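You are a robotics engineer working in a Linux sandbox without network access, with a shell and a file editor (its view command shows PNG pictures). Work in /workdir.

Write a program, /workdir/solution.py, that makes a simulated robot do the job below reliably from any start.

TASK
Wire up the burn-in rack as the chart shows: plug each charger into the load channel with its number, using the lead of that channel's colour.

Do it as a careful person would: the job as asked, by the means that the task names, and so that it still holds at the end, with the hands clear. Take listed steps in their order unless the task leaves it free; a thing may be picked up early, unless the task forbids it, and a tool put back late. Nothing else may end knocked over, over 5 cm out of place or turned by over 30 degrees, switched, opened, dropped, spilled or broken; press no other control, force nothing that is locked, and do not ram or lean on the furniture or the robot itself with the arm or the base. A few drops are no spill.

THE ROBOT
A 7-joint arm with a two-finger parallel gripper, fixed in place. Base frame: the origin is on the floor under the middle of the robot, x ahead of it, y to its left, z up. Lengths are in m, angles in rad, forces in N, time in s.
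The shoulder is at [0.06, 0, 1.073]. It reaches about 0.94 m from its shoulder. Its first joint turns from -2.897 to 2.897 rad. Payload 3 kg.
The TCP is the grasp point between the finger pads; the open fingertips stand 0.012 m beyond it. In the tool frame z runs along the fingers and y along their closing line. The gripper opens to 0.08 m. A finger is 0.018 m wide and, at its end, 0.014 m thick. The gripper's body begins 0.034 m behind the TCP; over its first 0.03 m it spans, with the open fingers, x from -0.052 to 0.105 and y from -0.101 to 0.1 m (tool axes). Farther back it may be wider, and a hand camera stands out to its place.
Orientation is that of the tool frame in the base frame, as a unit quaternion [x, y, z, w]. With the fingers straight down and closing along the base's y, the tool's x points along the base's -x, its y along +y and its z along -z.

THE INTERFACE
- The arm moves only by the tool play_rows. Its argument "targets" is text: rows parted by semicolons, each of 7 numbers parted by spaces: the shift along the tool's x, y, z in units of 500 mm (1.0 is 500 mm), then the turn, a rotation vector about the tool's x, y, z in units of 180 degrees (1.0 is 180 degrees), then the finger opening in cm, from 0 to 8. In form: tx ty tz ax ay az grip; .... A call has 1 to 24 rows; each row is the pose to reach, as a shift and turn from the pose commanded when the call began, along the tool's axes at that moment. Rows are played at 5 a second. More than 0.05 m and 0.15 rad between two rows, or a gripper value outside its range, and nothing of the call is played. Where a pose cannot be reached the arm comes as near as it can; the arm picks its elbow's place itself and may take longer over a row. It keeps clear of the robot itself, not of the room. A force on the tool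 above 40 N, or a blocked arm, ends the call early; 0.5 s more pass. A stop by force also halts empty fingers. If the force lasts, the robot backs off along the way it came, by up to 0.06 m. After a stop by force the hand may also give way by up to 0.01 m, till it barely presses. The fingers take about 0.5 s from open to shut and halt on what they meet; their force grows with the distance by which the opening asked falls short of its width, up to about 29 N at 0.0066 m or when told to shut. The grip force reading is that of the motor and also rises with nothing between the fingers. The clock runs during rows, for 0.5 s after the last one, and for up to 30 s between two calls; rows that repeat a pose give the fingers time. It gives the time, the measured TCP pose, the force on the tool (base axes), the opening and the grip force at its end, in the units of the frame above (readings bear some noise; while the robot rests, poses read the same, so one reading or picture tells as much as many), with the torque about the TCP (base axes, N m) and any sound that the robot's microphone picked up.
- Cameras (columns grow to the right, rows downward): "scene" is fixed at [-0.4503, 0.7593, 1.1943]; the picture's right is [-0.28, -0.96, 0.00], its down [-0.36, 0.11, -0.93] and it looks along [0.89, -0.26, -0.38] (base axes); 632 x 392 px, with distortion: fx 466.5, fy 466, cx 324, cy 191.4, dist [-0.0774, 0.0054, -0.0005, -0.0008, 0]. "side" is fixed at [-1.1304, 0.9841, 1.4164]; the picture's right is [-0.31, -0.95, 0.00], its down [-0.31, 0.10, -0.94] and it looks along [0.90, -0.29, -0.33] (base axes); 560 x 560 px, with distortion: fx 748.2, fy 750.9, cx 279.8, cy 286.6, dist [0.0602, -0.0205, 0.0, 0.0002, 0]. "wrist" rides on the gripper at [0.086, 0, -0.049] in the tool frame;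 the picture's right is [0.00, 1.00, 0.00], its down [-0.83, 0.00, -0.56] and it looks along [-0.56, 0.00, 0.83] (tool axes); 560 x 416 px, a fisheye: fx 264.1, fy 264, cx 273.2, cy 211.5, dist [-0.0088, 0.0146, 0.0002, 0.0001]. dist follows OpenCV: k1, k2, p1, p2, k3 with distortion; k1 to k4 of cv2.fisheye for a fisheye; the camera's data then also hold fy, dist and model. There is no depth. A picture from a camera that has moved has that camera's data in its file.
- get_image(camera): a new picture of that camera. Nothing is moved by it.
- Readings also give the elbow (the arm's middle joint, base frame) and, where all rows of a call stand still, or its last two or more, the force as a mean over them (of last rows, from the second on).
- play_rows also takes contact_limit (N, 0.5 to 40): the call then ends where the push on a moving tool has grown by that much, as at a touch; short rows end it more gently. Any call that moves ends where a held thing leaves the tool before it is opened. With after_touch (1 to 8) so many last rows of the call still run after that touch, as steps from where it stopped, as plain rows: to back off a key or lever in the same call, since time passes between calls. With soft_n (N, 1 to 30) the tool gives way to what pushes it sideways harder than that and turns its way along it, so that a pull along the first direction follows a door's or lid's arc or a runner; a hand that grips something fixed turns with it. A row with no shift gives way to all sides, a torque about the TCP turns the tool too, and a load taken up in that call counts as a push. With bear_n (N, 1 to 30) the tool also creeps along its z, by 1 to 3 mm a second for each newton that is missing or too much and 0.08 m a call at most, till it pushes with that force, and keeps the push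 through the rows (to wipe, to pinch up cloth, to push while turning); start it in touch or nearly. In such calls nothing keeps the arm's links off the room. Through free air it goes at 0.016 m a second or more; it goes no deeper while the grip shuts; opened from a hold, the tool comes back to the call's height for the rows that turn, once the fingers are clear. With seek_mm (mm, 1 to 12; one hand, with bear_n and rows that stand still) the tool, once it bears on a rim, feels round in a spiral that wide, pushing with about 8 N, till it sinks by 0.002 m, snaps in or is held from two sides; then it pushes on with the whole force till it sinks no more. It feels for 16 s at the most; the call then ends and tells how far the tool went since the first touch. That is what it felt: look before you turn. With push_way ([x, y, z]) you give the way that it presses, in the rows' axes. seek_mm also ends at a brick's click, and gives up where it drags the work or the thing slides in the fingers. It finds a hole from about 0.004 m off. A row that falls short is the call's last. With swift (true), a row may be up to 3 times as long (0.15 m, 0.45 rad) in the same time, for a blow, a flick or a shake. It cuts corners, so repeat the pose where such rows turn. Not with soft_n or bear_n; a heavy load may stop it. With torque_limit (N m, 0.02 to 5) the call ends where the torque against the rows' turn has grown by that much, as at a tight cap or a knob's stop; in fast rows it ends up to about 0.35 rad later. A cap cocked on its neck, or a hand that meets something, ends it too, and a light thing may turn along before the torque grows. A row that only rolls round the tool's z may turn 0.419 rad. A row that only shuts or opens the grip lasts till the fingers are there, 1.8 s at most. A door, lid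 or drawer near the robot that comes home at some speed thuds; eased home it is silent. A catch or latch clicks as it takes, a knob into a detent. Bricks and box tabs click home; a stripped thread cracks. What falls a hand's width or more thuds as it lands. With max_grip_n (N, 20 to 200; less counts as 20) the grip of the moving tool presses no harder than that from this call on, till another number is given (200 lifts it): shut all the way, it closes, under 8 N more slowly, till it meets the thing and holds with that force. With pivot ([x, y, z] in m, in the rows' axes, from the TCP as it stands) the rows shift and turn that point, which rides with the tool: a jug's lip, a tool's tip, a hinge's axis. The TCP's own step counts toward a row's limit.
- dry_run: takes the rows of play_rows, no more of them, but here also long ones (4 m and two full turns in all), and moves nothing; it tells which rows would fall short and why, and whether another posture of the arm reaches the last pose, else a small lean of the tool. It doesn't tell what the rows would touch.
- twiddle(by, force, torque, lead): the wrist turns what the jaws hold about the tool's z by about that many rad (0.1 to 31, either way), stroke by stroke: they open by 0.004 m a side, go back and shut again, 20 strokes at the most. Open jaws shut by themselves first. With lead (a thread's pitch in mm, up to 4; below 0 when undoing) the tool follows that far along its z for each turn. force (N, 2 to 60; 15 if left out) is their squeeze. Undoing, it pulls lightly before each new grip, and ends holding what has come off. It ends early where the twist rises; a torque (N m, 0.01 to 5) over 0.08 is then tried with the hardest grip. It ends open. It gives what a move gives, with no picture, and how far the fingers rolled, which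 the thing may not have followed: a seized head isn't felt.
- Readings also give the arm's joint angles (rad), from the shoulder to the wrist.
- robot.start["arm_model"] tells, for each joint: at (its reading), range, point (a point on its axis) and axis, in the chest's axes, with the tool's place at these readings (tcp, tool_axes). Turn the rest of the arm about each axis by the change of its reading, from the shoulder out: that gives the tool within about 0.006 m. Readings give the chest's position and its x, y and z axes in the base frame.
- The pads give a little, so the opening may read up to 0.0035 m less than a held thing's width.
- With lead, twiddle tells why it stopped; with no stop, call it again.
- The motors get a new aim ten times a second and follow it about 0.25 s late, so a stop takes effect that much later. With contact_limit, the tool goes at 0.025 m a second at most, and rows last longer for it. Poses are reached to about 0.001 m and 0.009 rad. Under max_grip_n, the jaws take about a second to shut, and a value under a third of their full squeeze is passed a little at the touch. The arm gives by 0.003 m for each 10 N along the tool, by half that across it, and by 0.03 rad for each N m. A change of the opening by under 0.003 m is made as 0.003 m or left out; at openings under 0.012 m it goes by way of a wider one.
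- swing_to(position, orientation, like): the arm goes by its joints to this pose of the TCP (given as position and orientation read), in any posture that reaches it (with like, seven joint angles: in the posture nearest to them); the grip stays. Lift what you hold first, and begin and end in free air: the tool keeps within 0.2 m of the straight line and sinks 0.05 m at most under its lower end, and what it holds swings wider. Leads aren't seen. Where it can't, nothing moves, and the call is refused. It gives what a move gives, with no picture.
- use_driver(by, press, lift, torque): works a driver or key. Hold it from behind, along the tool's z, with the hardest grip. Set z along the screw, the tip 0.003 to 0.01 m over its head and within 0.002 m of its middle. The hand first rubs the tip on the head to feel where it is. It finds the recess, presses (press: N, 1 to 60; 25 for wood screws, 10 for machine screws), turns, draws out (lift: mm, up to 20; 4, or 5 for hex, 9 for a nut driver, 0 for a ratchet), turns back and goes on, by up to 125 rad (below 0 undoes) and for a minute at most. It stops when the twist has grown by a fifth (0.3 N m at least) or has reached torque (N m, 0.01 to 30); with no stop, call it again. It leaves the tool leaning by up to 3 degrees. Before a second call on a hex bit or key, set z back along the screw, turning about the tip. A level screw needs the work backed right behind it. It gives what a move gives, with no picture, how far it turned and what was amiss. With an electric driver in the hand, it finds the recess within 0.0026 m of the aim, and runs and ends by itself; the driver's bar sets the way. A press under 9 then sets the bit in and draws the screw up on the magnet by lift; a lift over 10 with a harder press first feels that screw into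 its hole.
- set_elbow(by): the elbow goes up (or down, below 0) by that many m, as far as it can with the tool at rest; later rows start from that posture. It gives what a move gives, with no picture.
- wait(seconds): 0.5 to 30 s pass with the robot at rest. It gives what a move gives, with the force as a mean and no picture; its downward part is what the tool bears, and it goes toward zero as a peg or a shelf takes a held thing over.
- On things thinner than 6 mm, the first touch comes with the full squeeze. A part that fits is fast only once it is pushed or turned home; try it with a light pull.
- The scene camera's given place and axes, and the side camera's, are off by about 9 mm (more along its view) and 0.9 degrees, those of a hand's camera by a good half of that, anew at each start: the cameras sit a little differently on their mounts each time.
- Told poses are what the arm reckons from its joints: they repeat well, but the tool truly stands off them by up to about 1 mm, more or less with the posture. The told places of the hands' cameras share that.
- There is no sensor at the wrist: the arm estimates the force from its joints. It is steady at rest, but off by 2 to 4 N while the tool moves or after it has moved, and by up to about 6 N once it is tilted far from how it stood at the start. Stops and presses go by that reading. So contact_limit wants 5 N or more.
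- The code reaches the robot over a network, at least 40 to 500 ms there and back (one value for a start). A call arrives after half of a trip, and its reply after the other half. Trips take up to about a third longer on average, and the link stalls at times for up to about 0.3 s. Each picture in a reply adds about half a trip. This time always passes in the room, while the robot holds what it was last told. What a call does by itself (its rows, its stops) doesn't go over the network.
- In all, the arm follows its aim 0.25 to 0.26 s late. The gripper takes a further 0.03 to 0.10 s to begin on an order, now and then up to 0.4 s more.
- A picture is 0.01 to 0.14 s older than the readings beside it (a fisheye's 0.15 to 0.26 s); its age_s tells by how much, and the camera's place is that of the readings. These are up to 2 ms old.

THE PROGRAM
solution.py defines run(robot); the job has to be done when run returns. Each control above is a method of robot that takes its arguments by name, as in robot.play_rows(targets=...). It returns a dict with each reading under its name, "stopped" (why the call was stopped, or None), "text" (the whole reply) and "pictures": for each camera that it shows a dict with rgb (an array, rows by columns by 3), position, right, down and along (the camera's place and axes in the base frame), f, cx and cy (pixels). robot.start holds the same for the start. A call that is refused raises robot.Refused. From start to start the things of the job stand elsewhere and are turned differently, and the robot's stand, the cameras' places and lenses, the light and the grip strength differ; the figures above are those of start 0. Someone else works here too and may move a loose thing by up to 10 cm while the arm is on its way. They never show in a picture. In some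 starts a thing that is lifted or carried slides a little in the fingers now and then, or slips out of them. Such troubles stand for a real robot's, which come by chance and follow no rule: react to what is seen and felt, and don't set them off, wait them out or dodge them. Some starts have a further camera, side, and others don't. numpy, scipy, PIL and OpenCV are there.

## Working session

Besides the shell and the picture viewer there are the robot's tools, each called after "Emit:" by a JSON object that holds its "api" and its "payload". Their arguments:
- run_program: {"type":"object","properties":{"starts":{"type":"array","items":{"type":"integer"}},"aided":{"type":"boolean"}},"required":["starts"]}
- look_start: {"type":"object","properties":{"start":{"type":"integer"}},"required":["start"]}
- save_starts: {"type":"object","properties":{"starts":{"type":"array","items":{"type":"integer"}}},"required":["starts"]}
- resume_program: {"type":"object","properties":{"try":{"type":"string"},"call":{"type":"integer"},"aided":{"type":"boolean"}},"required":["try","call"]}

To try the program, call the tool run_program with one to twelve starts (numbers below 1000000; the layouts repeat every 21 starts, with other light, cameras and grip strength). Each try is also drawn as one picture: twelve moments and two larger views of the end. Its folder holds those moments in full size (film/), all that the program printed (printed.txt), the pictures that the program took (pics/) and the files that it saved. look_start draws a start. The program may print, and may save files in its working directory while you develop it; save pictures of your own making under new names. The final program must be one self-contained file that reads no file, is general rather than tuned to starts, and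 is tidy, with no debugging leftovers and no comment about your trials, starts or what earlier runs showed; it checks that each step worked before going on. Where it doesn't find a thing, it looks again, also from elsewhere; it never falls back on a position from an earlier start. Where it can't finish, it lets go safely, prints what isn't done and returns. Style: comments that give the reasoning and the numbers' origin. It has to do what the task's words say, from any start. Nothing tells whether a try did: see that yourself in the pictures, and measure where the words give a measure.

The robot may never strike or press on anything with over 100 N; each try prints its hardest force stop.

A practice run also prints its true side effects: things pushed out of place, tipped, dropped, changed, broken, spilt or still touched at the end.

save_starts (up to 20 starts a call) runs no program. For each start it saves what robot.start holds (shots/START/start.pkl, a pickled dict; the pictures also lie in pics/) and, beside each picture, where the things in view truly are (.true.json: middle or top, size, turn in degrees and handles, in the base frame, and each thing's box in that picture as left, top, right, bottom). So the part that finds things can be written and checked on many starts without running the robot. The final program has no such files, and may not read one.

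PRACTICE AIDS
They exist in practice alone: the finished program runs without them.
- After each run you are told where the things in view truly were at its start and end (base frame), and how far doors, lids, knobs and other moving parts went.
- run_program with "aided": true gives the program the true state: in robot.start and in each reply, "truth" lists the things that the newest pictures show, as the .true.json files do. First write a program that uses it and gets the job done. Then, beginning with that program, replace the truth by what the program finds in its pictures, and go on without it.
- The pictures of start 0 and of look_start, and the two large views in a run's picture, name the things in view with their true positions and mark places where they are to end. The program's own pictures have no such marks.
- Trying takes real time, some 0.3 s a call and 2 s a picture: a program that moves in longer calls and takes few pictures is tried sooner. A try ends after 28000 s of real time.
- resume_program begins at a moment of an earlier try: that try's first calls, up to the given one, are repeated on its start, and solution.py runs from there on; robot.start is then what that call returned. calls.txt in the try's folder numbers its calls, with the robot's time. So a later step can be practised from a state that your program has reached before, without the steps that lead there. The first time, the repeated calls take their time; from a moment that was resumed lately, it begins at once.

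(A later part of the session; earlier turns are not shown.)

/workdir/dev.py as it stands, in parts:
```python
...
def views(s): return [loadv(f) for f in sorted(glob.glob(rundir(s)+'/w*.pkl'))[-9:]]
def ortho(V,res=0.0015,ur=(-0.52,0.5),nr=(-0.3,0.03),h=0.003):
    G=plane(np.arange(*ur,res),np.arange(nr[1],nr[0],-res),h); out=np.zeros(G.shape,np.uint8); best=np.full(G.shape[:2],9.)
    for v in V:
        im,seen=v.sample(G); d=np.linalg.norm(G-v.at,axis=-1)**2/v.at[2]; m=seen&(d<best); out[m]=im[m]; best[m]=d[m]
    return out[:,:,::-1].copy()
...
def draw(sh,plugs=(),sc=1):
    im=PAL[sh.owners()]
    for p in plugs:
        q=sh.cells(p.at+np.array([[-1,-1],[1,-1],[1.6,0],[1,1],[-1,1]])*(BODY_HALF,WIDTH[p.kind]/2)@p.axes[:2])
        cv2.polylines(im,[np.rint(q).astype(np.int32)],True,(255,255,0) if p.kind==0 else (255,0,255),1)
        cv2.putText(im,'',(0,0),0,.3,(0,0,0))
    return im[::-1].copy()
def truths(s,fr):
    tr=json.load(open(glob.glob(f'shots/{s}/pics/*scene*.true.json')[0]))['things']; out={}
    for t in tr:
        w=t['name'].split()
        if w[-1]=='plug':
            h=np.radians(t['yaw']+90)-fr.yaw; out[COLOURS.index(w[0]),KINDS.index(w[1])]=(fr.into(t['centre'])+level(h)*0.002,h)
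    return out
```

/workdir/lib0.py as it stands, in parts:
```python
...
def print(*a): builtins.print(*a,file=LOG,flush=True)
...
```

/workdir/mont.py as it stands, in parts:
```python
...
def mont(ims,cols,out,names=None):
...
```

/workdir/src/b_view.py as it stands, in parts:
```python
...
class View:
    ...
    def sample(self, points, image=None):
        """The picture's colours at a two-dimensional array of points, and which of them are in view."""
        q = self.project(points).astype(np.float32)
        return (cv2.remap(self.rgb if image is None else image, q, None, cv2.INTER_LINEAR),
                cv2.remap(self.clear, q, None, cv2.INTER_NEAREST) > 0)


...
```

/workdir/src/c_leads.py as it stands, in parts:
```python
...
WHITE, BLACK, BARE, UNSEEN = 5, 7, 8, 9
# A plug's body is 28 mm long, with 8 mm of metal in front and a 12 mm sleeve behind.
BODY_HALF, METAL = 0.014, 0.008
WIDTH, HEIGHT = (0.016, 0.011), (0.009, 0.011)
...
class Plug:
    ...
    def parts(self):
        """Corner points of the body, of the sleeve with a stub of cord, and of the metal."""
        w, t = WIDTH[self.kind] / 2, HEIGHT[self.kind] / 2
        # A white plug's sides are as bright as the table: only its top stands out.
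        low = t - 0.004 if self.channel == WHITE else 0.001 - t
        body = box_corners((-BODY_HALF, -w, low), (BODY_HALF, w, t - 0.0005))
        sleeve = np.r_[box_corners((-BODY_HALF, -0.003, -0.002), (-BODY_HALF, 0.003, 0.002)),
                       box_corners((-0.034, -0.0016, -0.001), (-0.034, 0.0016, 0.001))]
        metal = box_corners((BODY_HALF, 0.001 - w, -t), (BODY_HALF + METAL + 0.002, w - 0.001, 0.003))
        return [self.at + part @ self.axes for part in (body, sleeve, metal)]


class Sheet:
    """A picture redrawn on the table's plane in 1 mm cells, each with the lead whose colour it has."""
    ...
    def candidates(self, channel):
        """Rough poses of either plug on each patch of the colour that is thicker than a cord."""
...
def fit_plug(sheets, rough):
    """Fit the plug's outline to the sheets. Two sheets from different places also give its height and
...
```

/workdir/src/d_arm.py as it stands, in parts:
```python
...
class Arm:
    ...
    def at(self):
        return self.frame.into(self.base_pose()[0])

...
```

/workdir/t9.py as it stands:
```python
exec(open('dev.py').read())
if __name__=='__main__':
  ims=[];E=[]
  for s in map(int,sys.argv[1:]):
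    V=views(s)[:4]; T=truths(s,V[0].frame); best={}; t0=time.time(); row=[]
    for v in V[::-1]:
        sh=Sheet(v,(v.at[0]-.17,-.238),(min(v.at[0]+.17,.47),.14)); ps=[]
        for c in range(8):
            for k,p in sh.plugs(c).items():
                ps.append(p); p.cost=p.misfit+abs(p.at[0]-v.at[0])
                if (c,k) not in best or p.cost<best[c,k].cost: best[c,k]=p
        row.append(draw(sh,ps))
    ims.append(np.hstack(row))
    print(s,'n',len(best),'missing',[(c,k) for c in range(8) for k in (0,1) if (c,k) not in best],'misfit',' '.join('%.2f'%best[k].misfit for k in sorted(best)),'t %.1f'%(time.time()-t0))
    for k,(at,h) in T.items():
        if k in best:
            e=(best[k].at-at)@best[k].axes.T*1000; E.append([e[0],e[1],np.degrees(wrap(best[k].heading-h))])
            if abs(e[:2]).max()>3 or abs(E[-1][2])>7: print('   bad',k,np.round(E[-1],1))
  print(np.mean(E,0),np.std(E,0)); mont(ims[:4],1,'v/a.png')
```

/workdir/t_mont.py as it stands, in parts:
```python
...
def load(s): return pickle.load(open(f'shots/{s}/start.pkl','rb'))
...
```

```bash
cd /workdir && cat lib0.py; ls runs/009_start0 runs/013_start6; cat runs/009_start0/calls.txt | head -60; cat shots/0/pics/*scene*.true.json | head -c 2500; cat mont.py
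```

```text
import numpy as np, cv2, pickle, time
from scipy.spatial.transform import Rotation as Rot, Slerp
Z=np.array([0,0,1.])
def tool_R(heading,tilt=0.0):
    n=np.array([np.cos(heading),np.sin(heading),0.])
    R=np.array([-n,np.cross(Z,n),-Z]).T
    return R@Rot.from_rotvec([0,-tilt,0]).as_matrix()
class Arm:
    def __init__(s,robot):
        s.r=robot; s.last=robot.start; s.grip=robot.start['grip_width']*100; s.grip=min(8,s.grip); s.n=0; s.log=[]
    @property
    def p(s): return np.array(s.last['position'])
    @property
    def R(s): return Rot.from_quat(s.last['orientation']).as_matrix()
    def rows(s,rows,**k):
        t=';'.join(' '.join('%.5f'%v for v in list(np.array(r[0])/0.5)+list(np.array(r[1])/np.pi)+[r[2]]) for r in rows)
        s.last=s.r.play_rows(targets=t,**k); return s.last
    def move(s,p,R=None,grip=None,step=0.04,turn=0.13,hold=0,**k):
        if grip is not None: s.grip=grip
        for _ in range(6):
            R0=s.R; R1=R0 if R is None else R
            d=R0.T@(np.array(p)-s.p); w=Rot.from_matrix(R0.T@R1).as_rotvec()
            n=int(max(1,np.ceil(np.linalg.norm(d)/step),np.ceil(np.linalg.norm(w)/turn)))
            m=min(n,24-hold)
            s.rows([(d*i/n,w*i/n,s.grip) for i in list(range(1,m+1))+[m]*hold],**k)
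            if m==n or s.last['stopped']: break
        return s.last
    def snap(s,name,cam='wrist'):
        r=s.r.get_image(camera=cam)
        pickle.dump(r,open(name+'.pkl','wb'))
        return r
BANK=(0.4243,0.5533,0.7858); RACK=(0.495,0.6321,0.7856)
def fr(F,L):
    x,y,yaw=F
    n=np.array([np.cos(yaw),np.sin(yaw),0]);u=np.array([n[1],-n[0],0])
    return np.array([x,y,0])+L[0]*u+L[1]*n+L[2]*Z
def inv(F,X):
    x,y,yaw=F
    n=np.array([np.cos(yaw),np.sin(yaw),0]);u=np.array([n[1],-n[0],0]);d=np.array(X)-[x,y,0]
    return np.array([d@u,d@n,d[2]])
def say(a,tag,F=BANK):
    r=a.last; f=np.array(r.get('mean force',r['wrist_force']))
    print(tag,'t',r['time'],'pos',(inv(F,a.p)*1000).round(1),'F',inv((0,0,F[2]),f).round(1),'T',inv((0,0,F[2]),r['ft_torque']).round(2),'w',r['grip_width'],r['finger_force'],'stop',r['stopped'],'|',[l for l in r['text'].split('\n') if l.split(':')[0] not in ('time','position','orientation','wrist_force','mean force','ft_torque','grip_width','finger_force','joint angles','elbow','chest position','chest axes',"joints allow a turn about the tool's z of")])
def thing(r,name):
    return [t for t in r['truth'] if t['name']==name][0]
def pick(a,t,w=2.8,back=0.0,z=0.7535):
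    h=np.radians(t['yaw']+90); d=np.array([np.cos(h),np.sin(h),0]); c=np.array(t['centre'])+d*(0.002-back); c[2]=z
    a.move(c+Z*0.08,tool_R(h),grip=w); a.move(c+Z*0.01,tool_R(h),hold=1); a.move(c,tool_R(h),hold=1); say(a,'down')
    a.move(c,grip=0,hold=3); say(a,'shut'); return c,h
def rel(a,d,n=1,hold=0,**k):
    d=a.R.T@np.array(d)
    return a.rows([(d*min(i,n)/n,np.zeros(3),a.grip) for i in range(1,n+hold+1)],**k)
def pick(a,t,w=2.8,back=0.0,tilt=0.):
    h=np.radians(t['yaw']+90); d=np.array([np.cos(h),np.sin(h),0]); c=np.array(t['centre'])+d*(0.002-back); c[2]=0.7412+0.012*np.cos(tilt)+0.009*abs(np.sin(tilt))
    R=tool_R(h,tilt); p=a.p;
    if p[2]<0.86: a.move([p[0],p[1],0.86])
    a.move([c[0],c[1],0.86],R,grip=w); a.move(c+Z*0.01,R,hold=1); a.move(c,R,hold=1); say(a,'down')
    a.move(c,R,grip=0,hold=3); say(a,'shut'); return c,h
def tool_R(heading,tilt=0.0):
    n=np.array([np.cos(heading),np.sin(heading),0.])
    R=np.array([-n,np.cross(Z,n),-Z]).T
    return R@Rot.from_rotvec([0,-tilt,0]).as_matrix()
import builtins
LOG=open('log.txt','w')
def print(*a): builtins.print(*a,file=LOG,flush=True)
def say(a,tag,F=BANK):
    r=a.last; f=np.array(r.get('mean force',r['wrist_force']))
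    ex=[l[:150] for l in r['text'].split('\n') if l.split(':')[0] not in ('time','position','orientation','wrist_force','mean force','ft_torque','grip_width','finger_force','joint angles','elbow','chest position','chest axes',"joints allow a turn about the tool's z of")]
    print(tag,(inv(F,a.p)*1000).round(1),'F',inv((0,0,F[2]),f).round(1),'w',r['grip_width'],*ex)
def tr(a,name,F,snap):
    r=a.snap(snap); t=thing(r,name); print('   true',(inv(F,t['centre'])*1000).round(1),t['tilt'],t['yaw'],t['foot_top_z'])
def insert(a,F,k,z,tilt,dz,name):
    R=tool_R(F[2],tilt); u=(k-3.5)*0.062; n=fr((0,0,F[2]),(0,1,0))
    P=fr(F,(u,-0.028,z+dz)); a.move(P,R,hold=2); a.move(P,R,hold=2); say(a,'near',F); tr(a,name,F,name.replace(' ','')+'_near')
    rel(a,n*0.011,6,3); say(a,'push',F)
    if inv(F,a.p)[1]>-0.022: rel(a,n*0.006,3,3); say(a,'push',F)
    else:
        rel(a,-n*0.009,3,1); rel(a,n*0,1,5,bear_n=22,seek_mm=4,push_way=list(a.R.T@n)); say(a,'seek',F)
    rel(a,-n*0.004,1,1); a.grip=2.6; rel(a,n*0,1,3); say(a,'open',F)
    rel(a,Z*0.06-n*0.0,3,1); say(a,'up',F); tr(a,name,F,name.replace(' ','')+'_in')
def fixdir(r,col,kind):
    t=dict(thing(r,col+' '+kind+' plug')); L=thing(r,col+' lead'); h=np.radians(t['yaw']+90)
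    if (np.array(t['centre'])-L['centre'])[:2]@[np.cos(h),np.sin(h)]<0: t['yaw']+=180
    return t
def turn_to(a,p,h,tilt,h0):
    n=int(abs(h-h0)/2.5)+1; p0=a.p
    for i in range(1,n+1): a.move(p0+(p-p0)*i/n,tool_R(h0+(h-h0)*i/n,tilt))
runs/009_start0:
calls.txt
film
film.png
green_end.pkl
green_ends.pkl
green_hang.pkl
green_hangs.pkl
green_mid.pkl
green_mids.pkl
green_turn.pkl
green_turns.pkl
greenbarrelplug_in.pkl
greenbarrelplug_near.pkl
greenflatplug_in.pkl
greenflatplug_near.pkl
log.txt
orange_end.pkl
orange_ends.pkl
orange_hang.pkl
orange_hangs.pkl
orange_mid.pkl
orange_mids.pkl
orange_turn.pkl
orange_turns.pkl
orangebarrelplug_in.pkl
orangebarrelplug_near.pkl
orangeflatplug_in.pkl
orangeflatplug_near.pkl
pics
printed.txt
red_end.pkl
red_ends.pkl
red_hang.pkl
red_hangs.pkl
red_mid.pkl
red_mids.pkl
red_turn.pkl
red_turns.pkl
redbarrelplug_in.pkl
redbarrelplug_near.pkl
redflatplug_in.pkl
redflatplug_near.pkl
solution.py
yellow_end.pkl
yellow_ends.pkl
yellow_hang.pkl
yellow_hangs.pkl
yellow_mid.pkl
yellow_mids.pkl
yellow_turn.pkl
yellow_turns.pkl
yellowbarrelplug_in.pkl
yellowbarrelplug_near.pkl
yellowflatplug_in.pkl
yellowflatplug_near.pkl

runs/013_start6:
calls.txt
film
film.png
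log.txt
pics
printed.txt
solution.py
w000.pkl
w001.pkl
w002.pkl
w003.pkl
w004.pkl
w005.pkl
w006.pkl
w007.pkl
w008.pkl
w009.pkl
w010.pkl
w011.pkl
w012.pkl
w013.pkl
w014.pkl
w015.pkl
w016.pkl
w017.pkl
1 3.5 s play_rows
2 5.2 s play_rows
3 6.5 s play_rows
4 8.1 s play_rows
5 11.6 s play_rows
6 13.8 s play_rows
7 14.2 s get_image
8 14.7 s get_image
9 16.6 s play_rows
10 19.6 s play_rows
11 21.1 s play_rows
12 22.5 s play_rows
13 22.9 s get_image
14 25.8 s play_rows
15 27.8 s play_rows
16 29.1 s play_rows
17 31.4 s play_rows
18 33.1 s play_rows
19 33.5 s get_image
20 36.0 s play_rows
21 36.3 s get_image
22 36.8 s get_image
23 40.5 s play_rows
24 43.9 s play_rows
25 45.5 s play_rows
26 47.2 s play_rows
27 48.5 s play_rows
28 50.2 s play_rows
29 51.9 s play_rows
30 55.5 s play_rows
31 59.1 s play_rows
32 59.5 s get_image
33 60.1 s get_image
34 61.9 s play_rows
35 63.4 s play_rows
36 64.9 s play_rows
37 65.3 s get_image
38 68.1 s play_rows
39 70.2 s play_rows
40 71.5 s play_rows
41 73.8 s play_rows
42 75.6 s play_rows
43 75.9 s get_image
44 78.1 s play_rows
45 78.6 s get_image
46 79.1 s get_image
47 81.6 s play_rows
48 83.2 s play_rows
49 84.5 s play_rows
50 86.2 s play_rows
51 89.7 s play_rows
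52 92.4 s play_rows
53 92.7 s get_image
54 93.3 s get_image
55 95.1 s play_rows
56 98.2 s play_rows
57 99.7 s play_rows
58 101.2 s play_rows
59 101.6 s get_image
60 104.5 s play_rows
{"time_s": 0.0, "things": [{"name": "red lead", "centre": [0.182, 0.518, 0.742], "corners": [[0.231, 0.57, 0.745], [0.129, 0.506, 0.742], [0.142, 0.479, 0.742], [0.251, 0.536, 0.745]], "top_z": 0.745, "box": [324, 270, 394, 308]}, {"name": "red flat plug", "centre": [0.25, 0.582, 0.745], "size": [0.016, 0.009, 0.048], "yaw": -59.0, "tilt": 90, "foot_top_z": [0.74, 0.749], "box": [304, 268, 326, 281]}, {"name": "red barrel plug", "centre": [0.271, 0.548, 0.745], "size": [0.011, 0.011, 0.048], "yaw": -59.0, "tilt": 90, "foot_top_z": [0.74, 0.751], "box": [321, 260, 341, 272]}, {"name": "yellow lead", "centre": [0.147, 0.742, 0.742], "corners": [[0.185, 0.802, 0.745], [0.147, 0.813, 0.745], [0.119, 0.694, 0.742], [0.145, 0.683, 0.742]], "top_z": 0.745, "box": [182, 315, 272, 337]}, {"name": "yellow flat plug", "centre": [0.154, 0.835, 0.745], "size": [0.016, 0.009, 0.048], "yaw": -17.0, "tilt": 90, "foot_top_z": [0.74, 0.749], "box": [150, 326, 184, 338]}, {"name": "yellow barrel plug", "centre": [0.192, 0.824, 0.745], "size": [0.011, 0.011, 0.048], "yaw": -17.0, "tilt": 90, "foot_top_z": [0.74, 0.751], "box": [160, 311, 191, 320]}, {"name": "green lead", "centre": [0.352, 0.425, 0.742], "corners": [[0.414, 0.46, 0.745], [0.385, 0.488, 0.745], [0.304, 0.395, 0.742], [0.329, 0.375, 0.742]], "top_z": 0.745, "box": [342, 226, 406, 249]}, {"name": "green flat plug", "centre": [0.401, 0.505, 0.745], "size": [0.016, 0.009, 0.048], "yaw": -44.0, "tilt": 90, "foot_top_z": [0.74, 0.749], "box": [321, 228, 342, 237]}, {"name": "green barrel plug", "centre": [0.43, 0.477, 0.745], "size": [0.011, 0.011, 0.048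], "yaw": -44.0, "tilt": 90, "foot_top_z": [0.74, 0.751], "box": [331, 221, 351, 229]}, {"name": "blue lead", "centre": [0.124, 0.698, 0.744], "corners": [[0.192, 0.73, 0.746], [0.07, 0.704, 0.743], [0.073, 0.676, 0.742], [0.186, 0.698, 0.745]], "top_z": 0.746, "box": [235, 304, 287, 356]}, {"name": "blue flat plug", "centre": [0.214, 0.735, 0.745], "size": [0.016, 0.009, 0.048], "yaw": -77.0, "tilt": 88, "foot_top_z": [0.74, 0.75], "box": [223, 291, 238, 308]}, {"name": "blue barrel plug", "centre": [0.207, 0.71, 0.745], "size": [0.011, 0.011, 0.048], "yaw": -62.0, "tilt": 90, "foot_top_z": [0.74, 0.751], "box": [238, 292, 257, 307]}, {"name": "orange lead", "centre": [0.516, 0.226, 0.742], "corners": [[0.547, 0.29, 0.745], [0.507, 0.297, 0.745], [0.494, 0.175, 0.742], [0.522, 0.168, 0.742]], "top_z": 0.745, "box": [398, 195, 450, 204]}, {"name": "orange flat plug",import sys,cv2,numpy as np,pickle
def rd(f):
    if f.endswith('.pkl'):
        d=pickle.load(open(f,'rb')); p=d['pictures'] if 'pictures' in d else {'w':d}
        return list(p.values())[0]['rgb'][:,:,::-1].copy()
    return cv2.imread(f)
def mont(ims,cols,out,names=None):
    h=max(i.shape[0] for i in ims);w=max(i.shape[1] for i in ims)
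    rows=(len(ims)+cols-1)//cols
    M=np.zeros((rows*h,cols*w,3),np.uint8)
    for k,i in enumerate(ims):
        y,x=k//cols*h,k%cols*w
        M[y:y+i.shape[0],x:x+i.shape[1]]=i
        if names: cv2.putText(M,names[k],(x+3,y+14),0,0.5,(0,255,255),1)
    cv2.imwrite(out,M)
if __name__=='__main__':
    out,cols,sc=sys.argv[1],int(sys.argv[2]),float(sys.argv[3]); fs=sys.argv[4:]
    mont([cv2.resize(rd(f),None,fx=sc,fy=sc,interpolation=cv2.INTER_CUBIC if sc>1 else cv2.INTER_AREA) for f in fs],cols,out,[f.split('/')[-1] for f in fs])
```

```bash
cd /workdir && cat > t11.py <<'E'
exec(open('dev.py').read())
ims=[]
for s in map(int,sys.argv[1:]):
    im=ortho(views(s)[:4],res=0.0012,ur=(-0.55,0.52),nr=(-0.27,0.12)); cv2.putText(im,str(s),(10,30),0,1,(0,0,255),2); ims.append(im)
mont(ims,2,'v/a.png')
E
python3 t11.py 0 1 6 8 11 13
```

```text
(no output)
```

View /workdir/v/a.png

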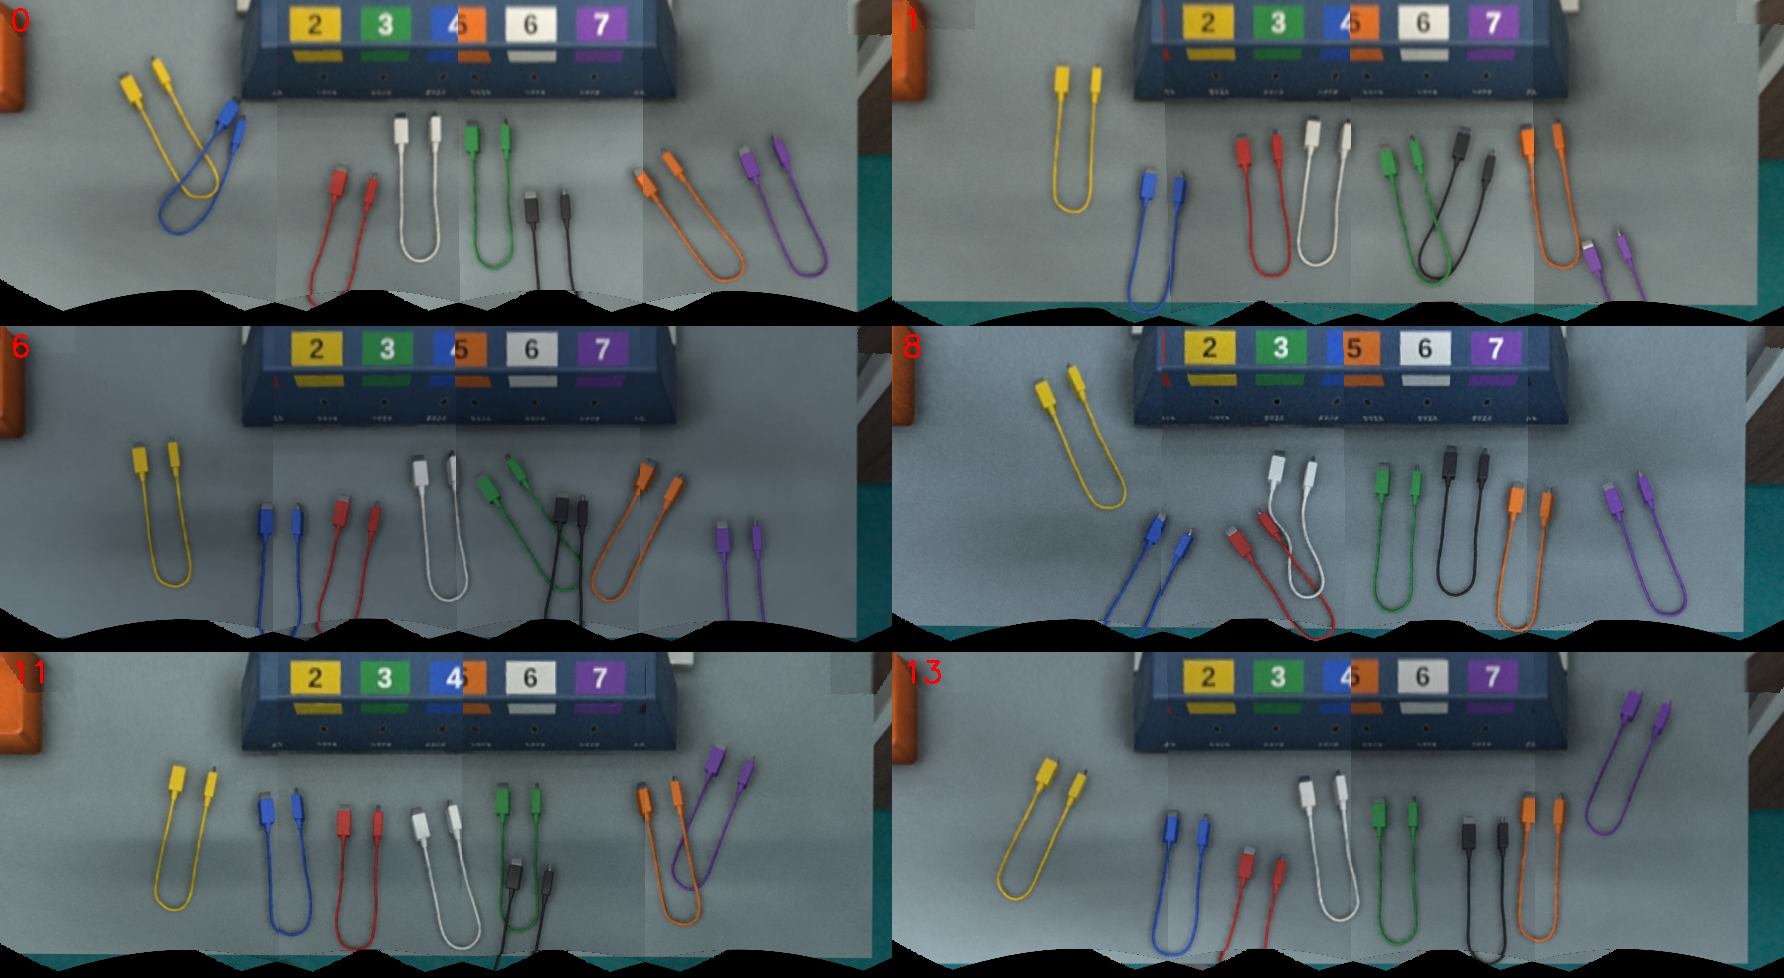

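```bash
cd /workdir && sed -i 's/+level(h)\*0.002//' dev.py && cat > t12.py <<'E'
exec(open('dev.py').read())
for s in range(21):
    tr=json.load(open(glob.glob(f'shots/{s}/pics/*scene*.true.json')[0]))['things']
    print(s,[(t['name'],t['tilt'],t['foot_top_z'],t['size']) for t in tr if t['name'].endswith('plug') and (t['foot_top_z'][1]>(0.7495 if 'flat' in t['name'] else 0.7515))])
print([ (t['name']) for t in tr])
E
python3 t12.py; cat runs/009_start0/solution.py | tail -32; cat runs/009_start0/log.txt | head -40
```

```text
0 [('blue flat plug', 88, [0.74, 0.75], [0.016, 0.009, 0.048])]
1 []
2 []
3 []
4 []
5 [('blue barrel plug', 88, [0.74, 0.752], [0.011, 0.011, 0.048])]
6 []
7 [('red flat plug', 88, [0.74, 0.75], [0.016, 0.009, 0.048])]
8 [('red barrel plug', 88, [0.74, 0.752], [0.011, 0.011, 0.048])]
9 []
10 [('orange barrel plug', 91, [0.74, 0.752], [0.011, 0.011, 0.048])]
11 [('orange barrel plug', 88, [0.74, 0.752], [0.011, 0.011, 0.048])]
12 []
13 []
14 [('red flat plug', 88, [0.74, 0.751], [0.016, 0.009, 0.048])]
15 [('blue barrel plug', 89, [0.74, 0.752], [0.011, 0.011, 0.048])]
16 [('orange flat plug', 89, [0.74, 0.751], [0.016, 0.009, 0.048])]
17 [('red barrel plug', 88, [0.74, 0.753], [0.011, 0.011, 0.048]), ('blue flat plug', 88, [0.74, 0.75], [0.016, 0.009, 0.048]), ('orange barrel plug', 88, [0.74, 0.753], [0.011, 0.011, 0.048])]
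18 [('red flat plug', 88, [0.74, 0.75], [0.016, 0.009, 0.048])]
19 [('red barrel plug', 89, [0.74, 0.752], [0.011, 0.011, 0.048]), ('yellow barrel plug', 88, [0.74, 0.753], [0.011, 0.011, 0.048])]
20 []
['red lead', 'red flat plug', 'red barrel plug', 'yellow lead', 'yellow flat plug', 'yellow barrel plug', 'green lead', 'green flat plug', 'green barrel plug', 'blue lead', 'blue flat plug', 'blue barrel plug', 'orange lead', 'orange flat plug', 'orange barrel plug', 'white lead']
    if inv(F,a.p)[1]>-0.022: rel(a,n*0.006,3,3); say(a,'push',F)
    else:
        rel(a,-n*0.009,3,1); rel(a,n*0,1,5,bear_n=22,seek_mm=4,push_way=list(a.R.T@n)); say(a,'seek',F)
    rel(a,-n*0.004,1,1); a.grip=2.6; rel(a,n*0,1,3); say(a,'open',F)
    rel(a,Z*0.06-n*0.0,3,1); say(a,'up',F); tr(a,name,F,name.replace(' ','')+'_in')
def fixdir(r,col,kind):
    t=dict(thing(r,col+' '+kind+' plug')); L=thing(r,col+' lead'); h=np.radians(t['yaw']+90)
    if (np.array(t['centre'])-L['centre'])[:2]@[np.cos(h),np.sin(h)]<0: t['yaw']+=180
    return t
def turn_to(a,p,h,tilt,h0):
    n=int(abs(h-h0)/2.5)+1; p0=a.p
    for i in range(1,n+1): a.move(p0+(p-p0)*i/n,tool_R(h0+(h-h0)*i/n,tilt))
def run(robot):
    a=Arm(robot); r=robot.start; H=BANK[2]
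    for col,k,tb,tf in [('red',0,0.0,0.3),('green',2,0.0,0.2),('yellow',1,0.0,0.3),('orange',4,0.0,0.1)]:
        u=(k-3.5)*0.062; print('=====',col)
        c,h=pick(a,fixdir(r,col,'flat'),tilt=tf,back=0.002); dz=c[2]-0.7445
        q=inv(BANK,a.p)
        a.move(fr(BANK,(q[0],q[1]-0.02,1.07)),step=0.025); a.move(fr(BANK,(u,-0.15,1.07)),tool_R(H,tf),hold=3,step=0.025); a.snap(col+'_hangs','scene'); tr(a,col+' barrel plug',BANK,col+'_hang')
        a.move(fr(BANK,(u,-0.13,1.0)),step=0.02)
        a.move(fr(BANK,(u,0.04,0.87)),step=0.02); say(a,'carry')
        insert(a,RACK,k,0.8511,tf,dz,col+' flat plug')
        a.move(fr(BANK,(u,-0.1,0.93)),tool_R(H),hold=2); r=a.snap(col+'_mid'); a.snap(col+'_mids','scene')
        t=fixdir(r,col,'barrel'); print(inv(BANK,t['centre']).round(3),t)
        hb=(np.radians(t['yaw']+90)-H+np.radians(130))%(2*np.pi)-np.radians(130); print('heading',np.degrees(hb))
        if inv(BANK,t['centre'])[1]>-0.11: continue
        c=np.array(t['centre']); turn_to(a,np.array([c[0],c[1],0.87]),H+hb,tb,H)
        c,h=pick(a,t,tilt=tb,back=0.002,w=2.2); dz=c[2]-0.7455
        a.move(fr(BANK,(u,-0.12,0.85))); turn_to(a,fr(BANK,(u,-0.06,0.85)),H,tb,H+hb); say(a,'turned'); a.snap(col+'_turn'); a.snap(col+'_turns','scene')
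        a.move(fr(BANK,(u,-0.04,0.771+dz)),step=0.02); say(a,'carry')
        insert(a,BANK,k,0.771,tb,dz,col+' barrel plug')
        a.move(fr(BANK,(u,-0.1,0.93)),tool_R(H),hold=2); r=a.snap(col+'_end'); a.snap(col+'_ends','scene')
===== red
down [-143.2 -103.   755.6] F [-0.5  0.4 -0.1] w 0.0284
shut [-143.4 -103.   755.9] F [-1.1  0.5  1.8] w 0.0151
   true [-199.5 -219.5  788. ] 5 154.0 [0.764, 0.813]
carry [-217.2   40.8  870.4] F [-0.2  0.4 -0.8] w 0.0151
near [-217.2  -27.5  862.4] F [-0.3  0.8 -1.3] w 0.0151
   true [-217.   -27.6  851. ] 90 -45.0 [0.846, 0.856]
push [-216.5  -18.5  863.1] F [  3.2 -11.1   2.1] w 0.0151
push [-216.7  -16.6  863.7] F [  7.6 -24.7   4.2] w 0.0151 heard: snap
open [-216.6  -16.7  863.6] F [-1.  -0.7 -0.6] w 0.0259
up [-217.7  -14.6  922.4] F [-0.5  0.5 -1.7] w 0.0259
   true [-216.3  -17.   852. ] 90 -45.0 [0.847, 0.857]
[-0.205 -0.191  0.746] {'name': 'red barrel plug', 'centre': [0.144, 0.563, 0.746], 'size': [0.011, 0.011, 0.048], 'yaw': 143.0, 'tilt': 88, 'foot_top_z': [0.74, 0.753]}
heading 187.97697645861993
down [-205.6 -191.   753.4] F [-0.8  0.2 -1.3] w 0.022
shut [-204.2 -191.6  753.6] F [-1.7  0.7 -0.6] w 0.0101
turned [-216.8  -59.7  850.4] F [-2.   0.1 -1.4] w 0.0101
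carry [-216.5  -40.   779. ] F [-1.3  0.5 -0.1] w 0.0101
near [-217.4  -27.5  778.7] F [-0.8 -0.1 -0.8] w 0.0101
   true [-217.1  -29.3  770. ] 92 -45.0 [0.763, 0.777]
push [-216.5  -19.5  779.2] F [  4.5 -11.3   4.5] w 0.0101
push [-216.4  -14.5  779.2] F [  5.8 -17.2   5.9] w 0.0101 heard: snap
open [-216.3  -14.7  779.2] F [-1.1 -0.3 -1. ] w 0.0263
up [-217.6  -14.   838.1] F [-0.8  0.4 -1. ] w 0.0263
   true [-216.4  -15.9  771. ] 93 -45.0 [0.764, 0.778]
===== green
down [ 17.8 -50.8 754.4] F [-1.6 -0.8 -0.2] w 0.0292
shut [ 17.7 -50.7 754.6] F [-1.6 -0.8 -0.2] w 0.0151
   true [ -60.9 -208.3  784. ] 9 158.0 [0.759, 0.809]
carry [-92.8  40.6 869.1] F [-0.8  0.2  0. ] w 0.0151
near [-92.8 -28.5 861.3] F [-1.   0.5 -1.5] w 0.0151
   true [-93.3 -28.3 852. ] 90 -45.0 [0.847, 0.856]
push [-92.7 -20.7 862. ] F [  3.6 -15.9   1.4] w 0.0151
push [-92.6 -16.7 862.1] F [  4.9 -19.8   1.9] w 0.0151 heard: snap
open [-92.6 -16.9 862. ] F [-0.1 -0.1 -1.4] w 0.0259
up [-92.6 -14.7 922.2] F [-0.1  0.5 -0.6] w 0.0259
   true [-92.6 -16.3 852. ] 90 -45.0 [0.847, 0.857]
[-0.074 -0.191  0.746] {'name': 'green barrel plug', 'centre': [0.237, 0.47, 0.746], 'size': [0.011, 0.011, 0.048], 'yaw': 146.0, 'tilt': 90, 'foot_top_z': [0.74, 0.751]}
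heading 190.97697645861993
down [ -74.3 -191.4  755.5] F [ 0.1 -1.5  8.6] w 0.0223
```

View /workdir/runs/009_start0/film.png

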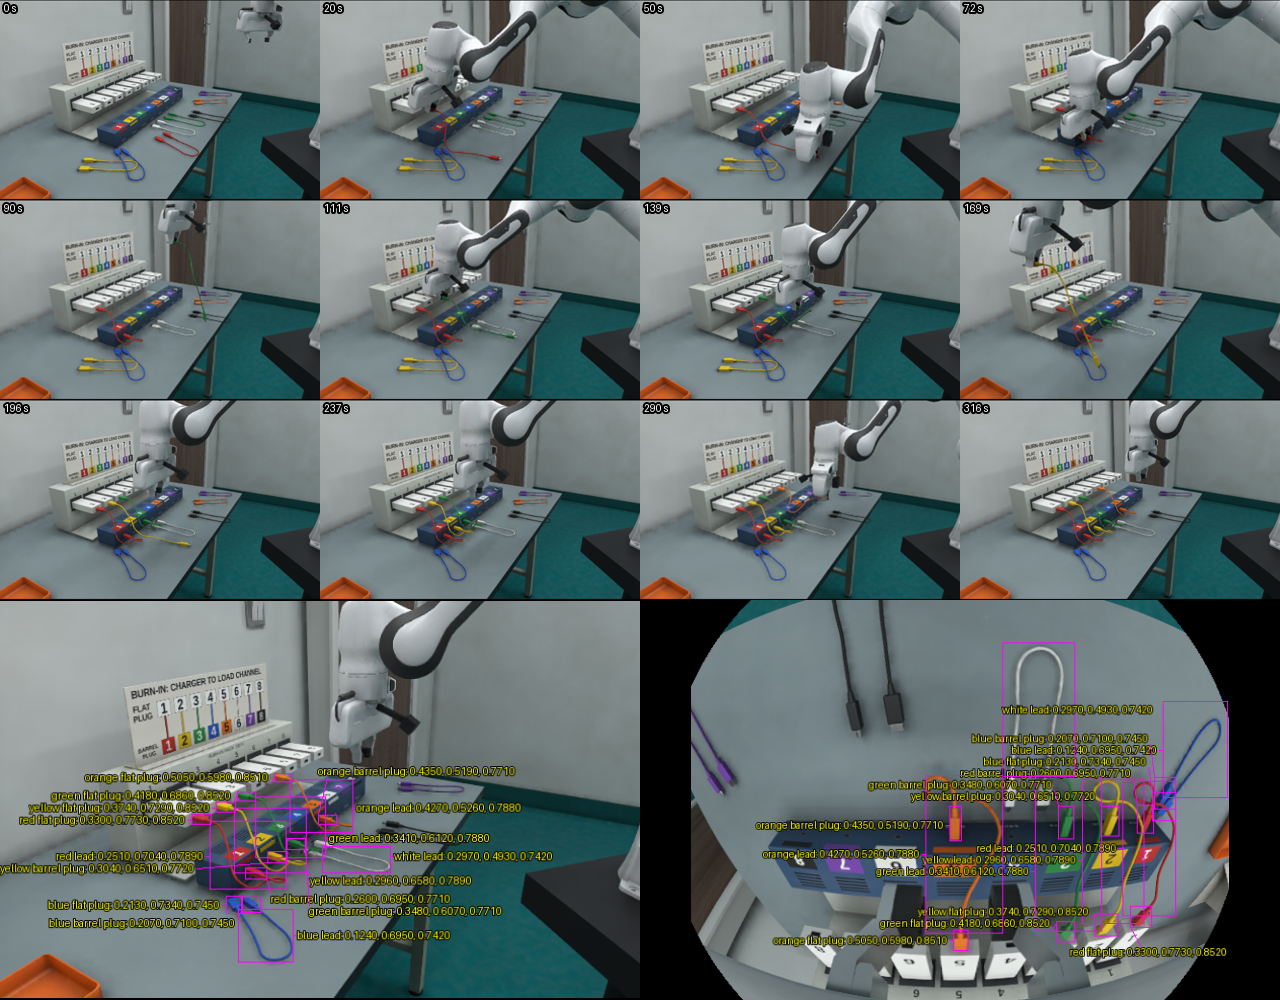

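```bash
cd /workdir && sed -i 's/BODY_HALF, METAL = 0.014, 0.008/BODY_HALF, METAL = 0.014, 0.010/; s/with 8 mm of metal in front and a 12 mm sleeve behind/with 10 mm of metal in front and a 10 mm sleeve behind/; s/BODY_HALF + METAL + 0.002/BODY_HALF + METAL/' src/c_leads.py && (python3 t9.py 0 1 2 3 4 5 6 7 8 9 10 > /tmp/a.txt & python3 t9.py 11 12 13 14 15 16 17 18 19 20 > /tmp/b.txt; wait; cat /tmp/a.txt /tmp/b.txt)
```

```text
0 n 16 missing [] misfit 0.05 0.07 0.04 0.04 0.08 0.07 0.06 0.09 0.05 0.06 0.05 0.07 0.05 0.07 0.07 0.07 t 3.3
1 n 16 missing [] misfit 0.05 0.05 0.04 0.05 0.05 0.04 0.05 0.07 0.04 0.04 0.05 0.07 0.05 0.08 0.05 0.05 t 3.7
2 n 16 missing [] misfit 0.05 0.06 0.06 0.05 0.07 0.08 0.05 0.06 0.05 0.05 0.06 0.09 0.05 0.05 0.04 0.06 t 3.6
3 n 16 missing [] misfit 0.04 0.06 0.04 0.02 0.06 0.05 0.04 0.07 0.06 0.06 0.05 0.08 0.07 0.05 0.05 0.05 t 3.7
4 n 16 missing [] misfit 0.05 0.05 0.04 0.06 0.07 0.07 0.06 0.06 0.04 0.06 0.06 0.09 0.05 0.06 0.05 0.06 t 3.5
5 n 16 missing [] misfit 0.05 0.05 0.05 0.05 0.07 0.09 0.05 0.07 0.05 0.06 0.05 0.08 0.06 0.06 0.05 0.05 t 3.7
6 n 16 missing [] misfit 0.04 0.08 0.05 0.06 0.06 0.06 0.06 0.07 0.05 0.06 0.07 0.10 0.06 0.06 0.14 0.10 t 3.5
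7 n 16 missing [] misfit 0.05 0.07 0.05 0.05 0.07 0.08 0.06 0.06 0.05 0.05 0.05 0.08 0.04 0.06 0.05 0.05 t 3.7
8 n 16 missing [] misfit 0.05 0.07 0.05 0.06 0.06 0.05 0.06 0.08 0.05 0.05 0.05 0.07 0.05 0.05 0.06 0.06 t 3.5
9 n 16 missing [] misfit 0.04 0.05 0.05 0.07 0.07 0.07 0.05 0.06 0.05 0.06 0.05 0.07 0.06 0.06 0.05 0.06 t 3.7
10 n 16 missing [] misfit 0.05 0.05 0.05 0.05 0.06 0.05 0.05 0.07 0.05 0.07 0.06 0.11 0.06 0.07 0.06 0.06 t 4.1
[ 0.18463168 -0.06418657  0.14958903] [0.63288777 0.57541066 0.60702053]
11 n 15 missing [(7, 0)] misfit 0.05 0.06 0.04 0.07 0.06 0.05 0.06 0.07 0.05 0.05 0.07 0.14 0.05 0.05 0.15 t 3.5
12 n 16 missing [] misfit 0.05 0.06 0.05 0.05 0.07 0.06 0.04 0.05 0.04 0.05 0.07 0.06 0.04 0.03 0.05 0.05 t 3.6
13 n 16 missing [] misfit 0.05 0.06 0.04 0.05 0.06 0.06 0.05 0.06 0.04 0.05 0.07 0.11 0.05 0.04 0.05 0.06 t 3.7
14 n 16 missing [] misfit 0.05 0.06 0.04 0.07 0.07 0.06 0.06 0.07 0.04 0.06 0.06 0.09 0.05 0.06 0.05 0.05 t 4.0
15 n 16 missing [] misfit 0.05 0.07 0.04 0.05 0.07 0.07 0.04 0.06 0.05 0.06 0.06 0.06 0.04 0.06 0.05 0.04 t 3.6
16 n 16 missing [] misfit 0.04 0.06 0.04 0.05 0.08 0.08 0.06 0.07 0.06 0.08 0.04 0.07 0.05 0.05 0.05 0.06 t 3.8
17 n 16 missing [] misfit 0.05 0.07 0.04 0.05 0.07 0.07 0.05 0.06 0.04 0.05 0.05 0.06 0.05 0.06 0.04 0.06 t 4.0
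18 n 16 missing [] misfit 0.04 0.06 0.04 0.04 0.07 0.07 0.05 0.07 0.05 0.05 0.07 0.10 0.05 0.05 0.05 0.05 t 3.4
19 n 16 missing [] misfit 0.05 0.06 0.04 0.06 0.07 0.07 0.05 0.07 0.05 0.06 0.05 0.06 0.05 0.05 0.06 0.06 t 3.8
20 n 16 missing [] misfit 0.05 0.05 0.04 0.05 0.06 0.07 0.05 0.06 0.04 0.05 0.07 0.08 0.04 0.04 0.05 0.05 t 3.8
[ 0.21317548 -0.05655855  0.21801862] [0.59844947 0.55619014 0.62102573]
```

```bash
cd /workdir && cat > t13.py <<'E'
exec(open('dev.py').read())
ims=[]
for s in (11,6,14):
  for v in views(s)[:2]:
    sh=Sheet(v,(-0.02,-.238),(.2,-.03)); c=7
    ps=[fit_plug([sh],r) for r in sh.candidates(c)]
    print(s,v.at.round(2),[(p.kind,p.at.round(3).tolist(),round(p.heading,2),round(p.misfit,2)) for p in ps])
    G=np.dstack([sh.grid,np.full(sh.grid.shape[:2],sh.H)])
    ims+= [cv2.resize(v.sample(G)[0][::-1,:,::-1],None,fx=2,fy=2),cv2.resize(draw(sh,ps),None,fx=2,fy=2,interpolation=0)]
mont(ims,4,'v/a.png')
E
python3 t13.py
```

```text
11 [ 0.33 -0.19  0.22] [(0, [0.067, -0.151, 0.004], np.float64(-0.22), np.float64(0.11)), (0, [0.066, -0.158, 0.004], np.float64(-0.21), np.float64(0.11)), (1, [0.068, -0.151, 0.006], np.float64(-0.22), np.float64(0.14)), (1, [0.067, -0.158, 0.006], np.float64(-0.21), np.float64(0.12)), (0, [0.107, -0.155, 0.004], np.float64(-0.1), np.float64(0.24)), (0, [0.104, -0.167, 0.004], np.float64(2.76), np.float64(0.27)), (1, [0.108, -0.159, 0.006], np.float64(-0.14), np.float64(0.2)), (1, [0.109, -0.168, 0.006], np.float64(2.92), np.float64(0.23))]
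11 [ 0.11 -0.19  0.23] [(0, [0.106, -0.159, 0.004], np.float64(-0.15), np.float64(0.23)), (1, [0.106, -0.16, 0.006], np.float64(-0.17), np.float64(0.16)), (1, [0.105, -0.166, 0.006], np.float64(-0.17), np.float64(0.26)), (0, [0.106, -0.159, 0.004], np.float64(-0.16), np.float64(0.22)), (1, [0.106, -0.159, 0.006], np.float64(-0.17), np.float64(0.15)), (1, [0.105, -0.165, 0.006], np.float64(-0.17), np.float64(0.25))]
6 [ 0.33 -0.19  0.22] [(0, [0.143, -0.099, 0.004], np.float64(-1.87), np.float64(0.31)), (0, [0.134, -0.098, 0.004], np.float64(1.51), np.float64(0.36)), (1, [0.135, -0.101, 0.006], np.float64(-0.47), np.float64(0.32)), (1, [0.144, -0.097, 0.006], np.float64(-1.79), np.float64(0.33))]
6 [ 0.11 -0.19  0.22] [(0, [0.123, -0.104, 0.004], np.float64(-0.1), np.float64(0.13)), (0, [0.146, -0.106, 0.004], np.float64(0.04), np.float64(0.14)), (1, [0.147, -0.107, 0.006], np.float64(0.0), np.float64(0.11)), (1, [0.122, -0.105, 0.006], np.float64(-0.05), np.float64(0.4)), (0, [0.123, -0.103, 0.004], np.float64(-0.1), np.float64(0.15)), (0, [0.146, -0.106, 0.004], np.float64(0.04), np.float64(0.14)), (1, [0.147, -0.107, 0.006], np.float64(0.0), np.float64(0.11)), (1, [0.123, -0.104, 0.006], np.float64(-0.08), np.float64(0.4))]
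14 [ 0.33 -0.19  0.22] [(0, [0.137, -0.089, 0.004], np.float64(-0.4), np.float64(0.06)), (0, [0.135, -0.094, 0.004], np.float64(-0.4), np.float64(0.16)), (1, [0.137, -0.09, 0.006], np.float64(-0.4), np.float64(0.09)), (1, [0.135, -0.095, 0.006], np.float64(-0.38), np.float64(0.19)), (0, [0.173, -0.105, 0.004], np.float64(-0.42), np.float64(0.15)), (0, [0.171, -0.111, 0.004], np.float64(-0.41), np.float64(0.24)), (1, [0.174, -0.105, 0.006], np.float64(-0.4), np.float64(0.07)), (1, [0.171, -0.111, 0.006], np.float64(-0.39), np.float64(0.16))]
14 [ 0.11 -0.19  0.22] [(0, [0.135, -0.089, 0.004], np.float64(-0.41), np.float64(0.05)), (0, [0.133, -0.092, 0.004], np.float64(-0.41), np.float64(0.21)), (1, [0.135, -0.09, 0.006], np.float64(-0.44), np.float64(0.28)), (1, [0.133, -0.094, 0.006], np.float64(-0.44), np.float64(0.37)), (0, [0.172, -0.104, 0.004], np.float64(-0.42), np.float64(0.19)), (0, [0.17, -0.109, 0.004], np.float64(-0.42), np.float64(0.25)), (1, [0.17, -0.107, 0.006], np.float64(-0.42), np.float64(0.06)), (1, [0.168, -0.112, 0.006], np.float64(-0.41), np.float64(0.15))]
```

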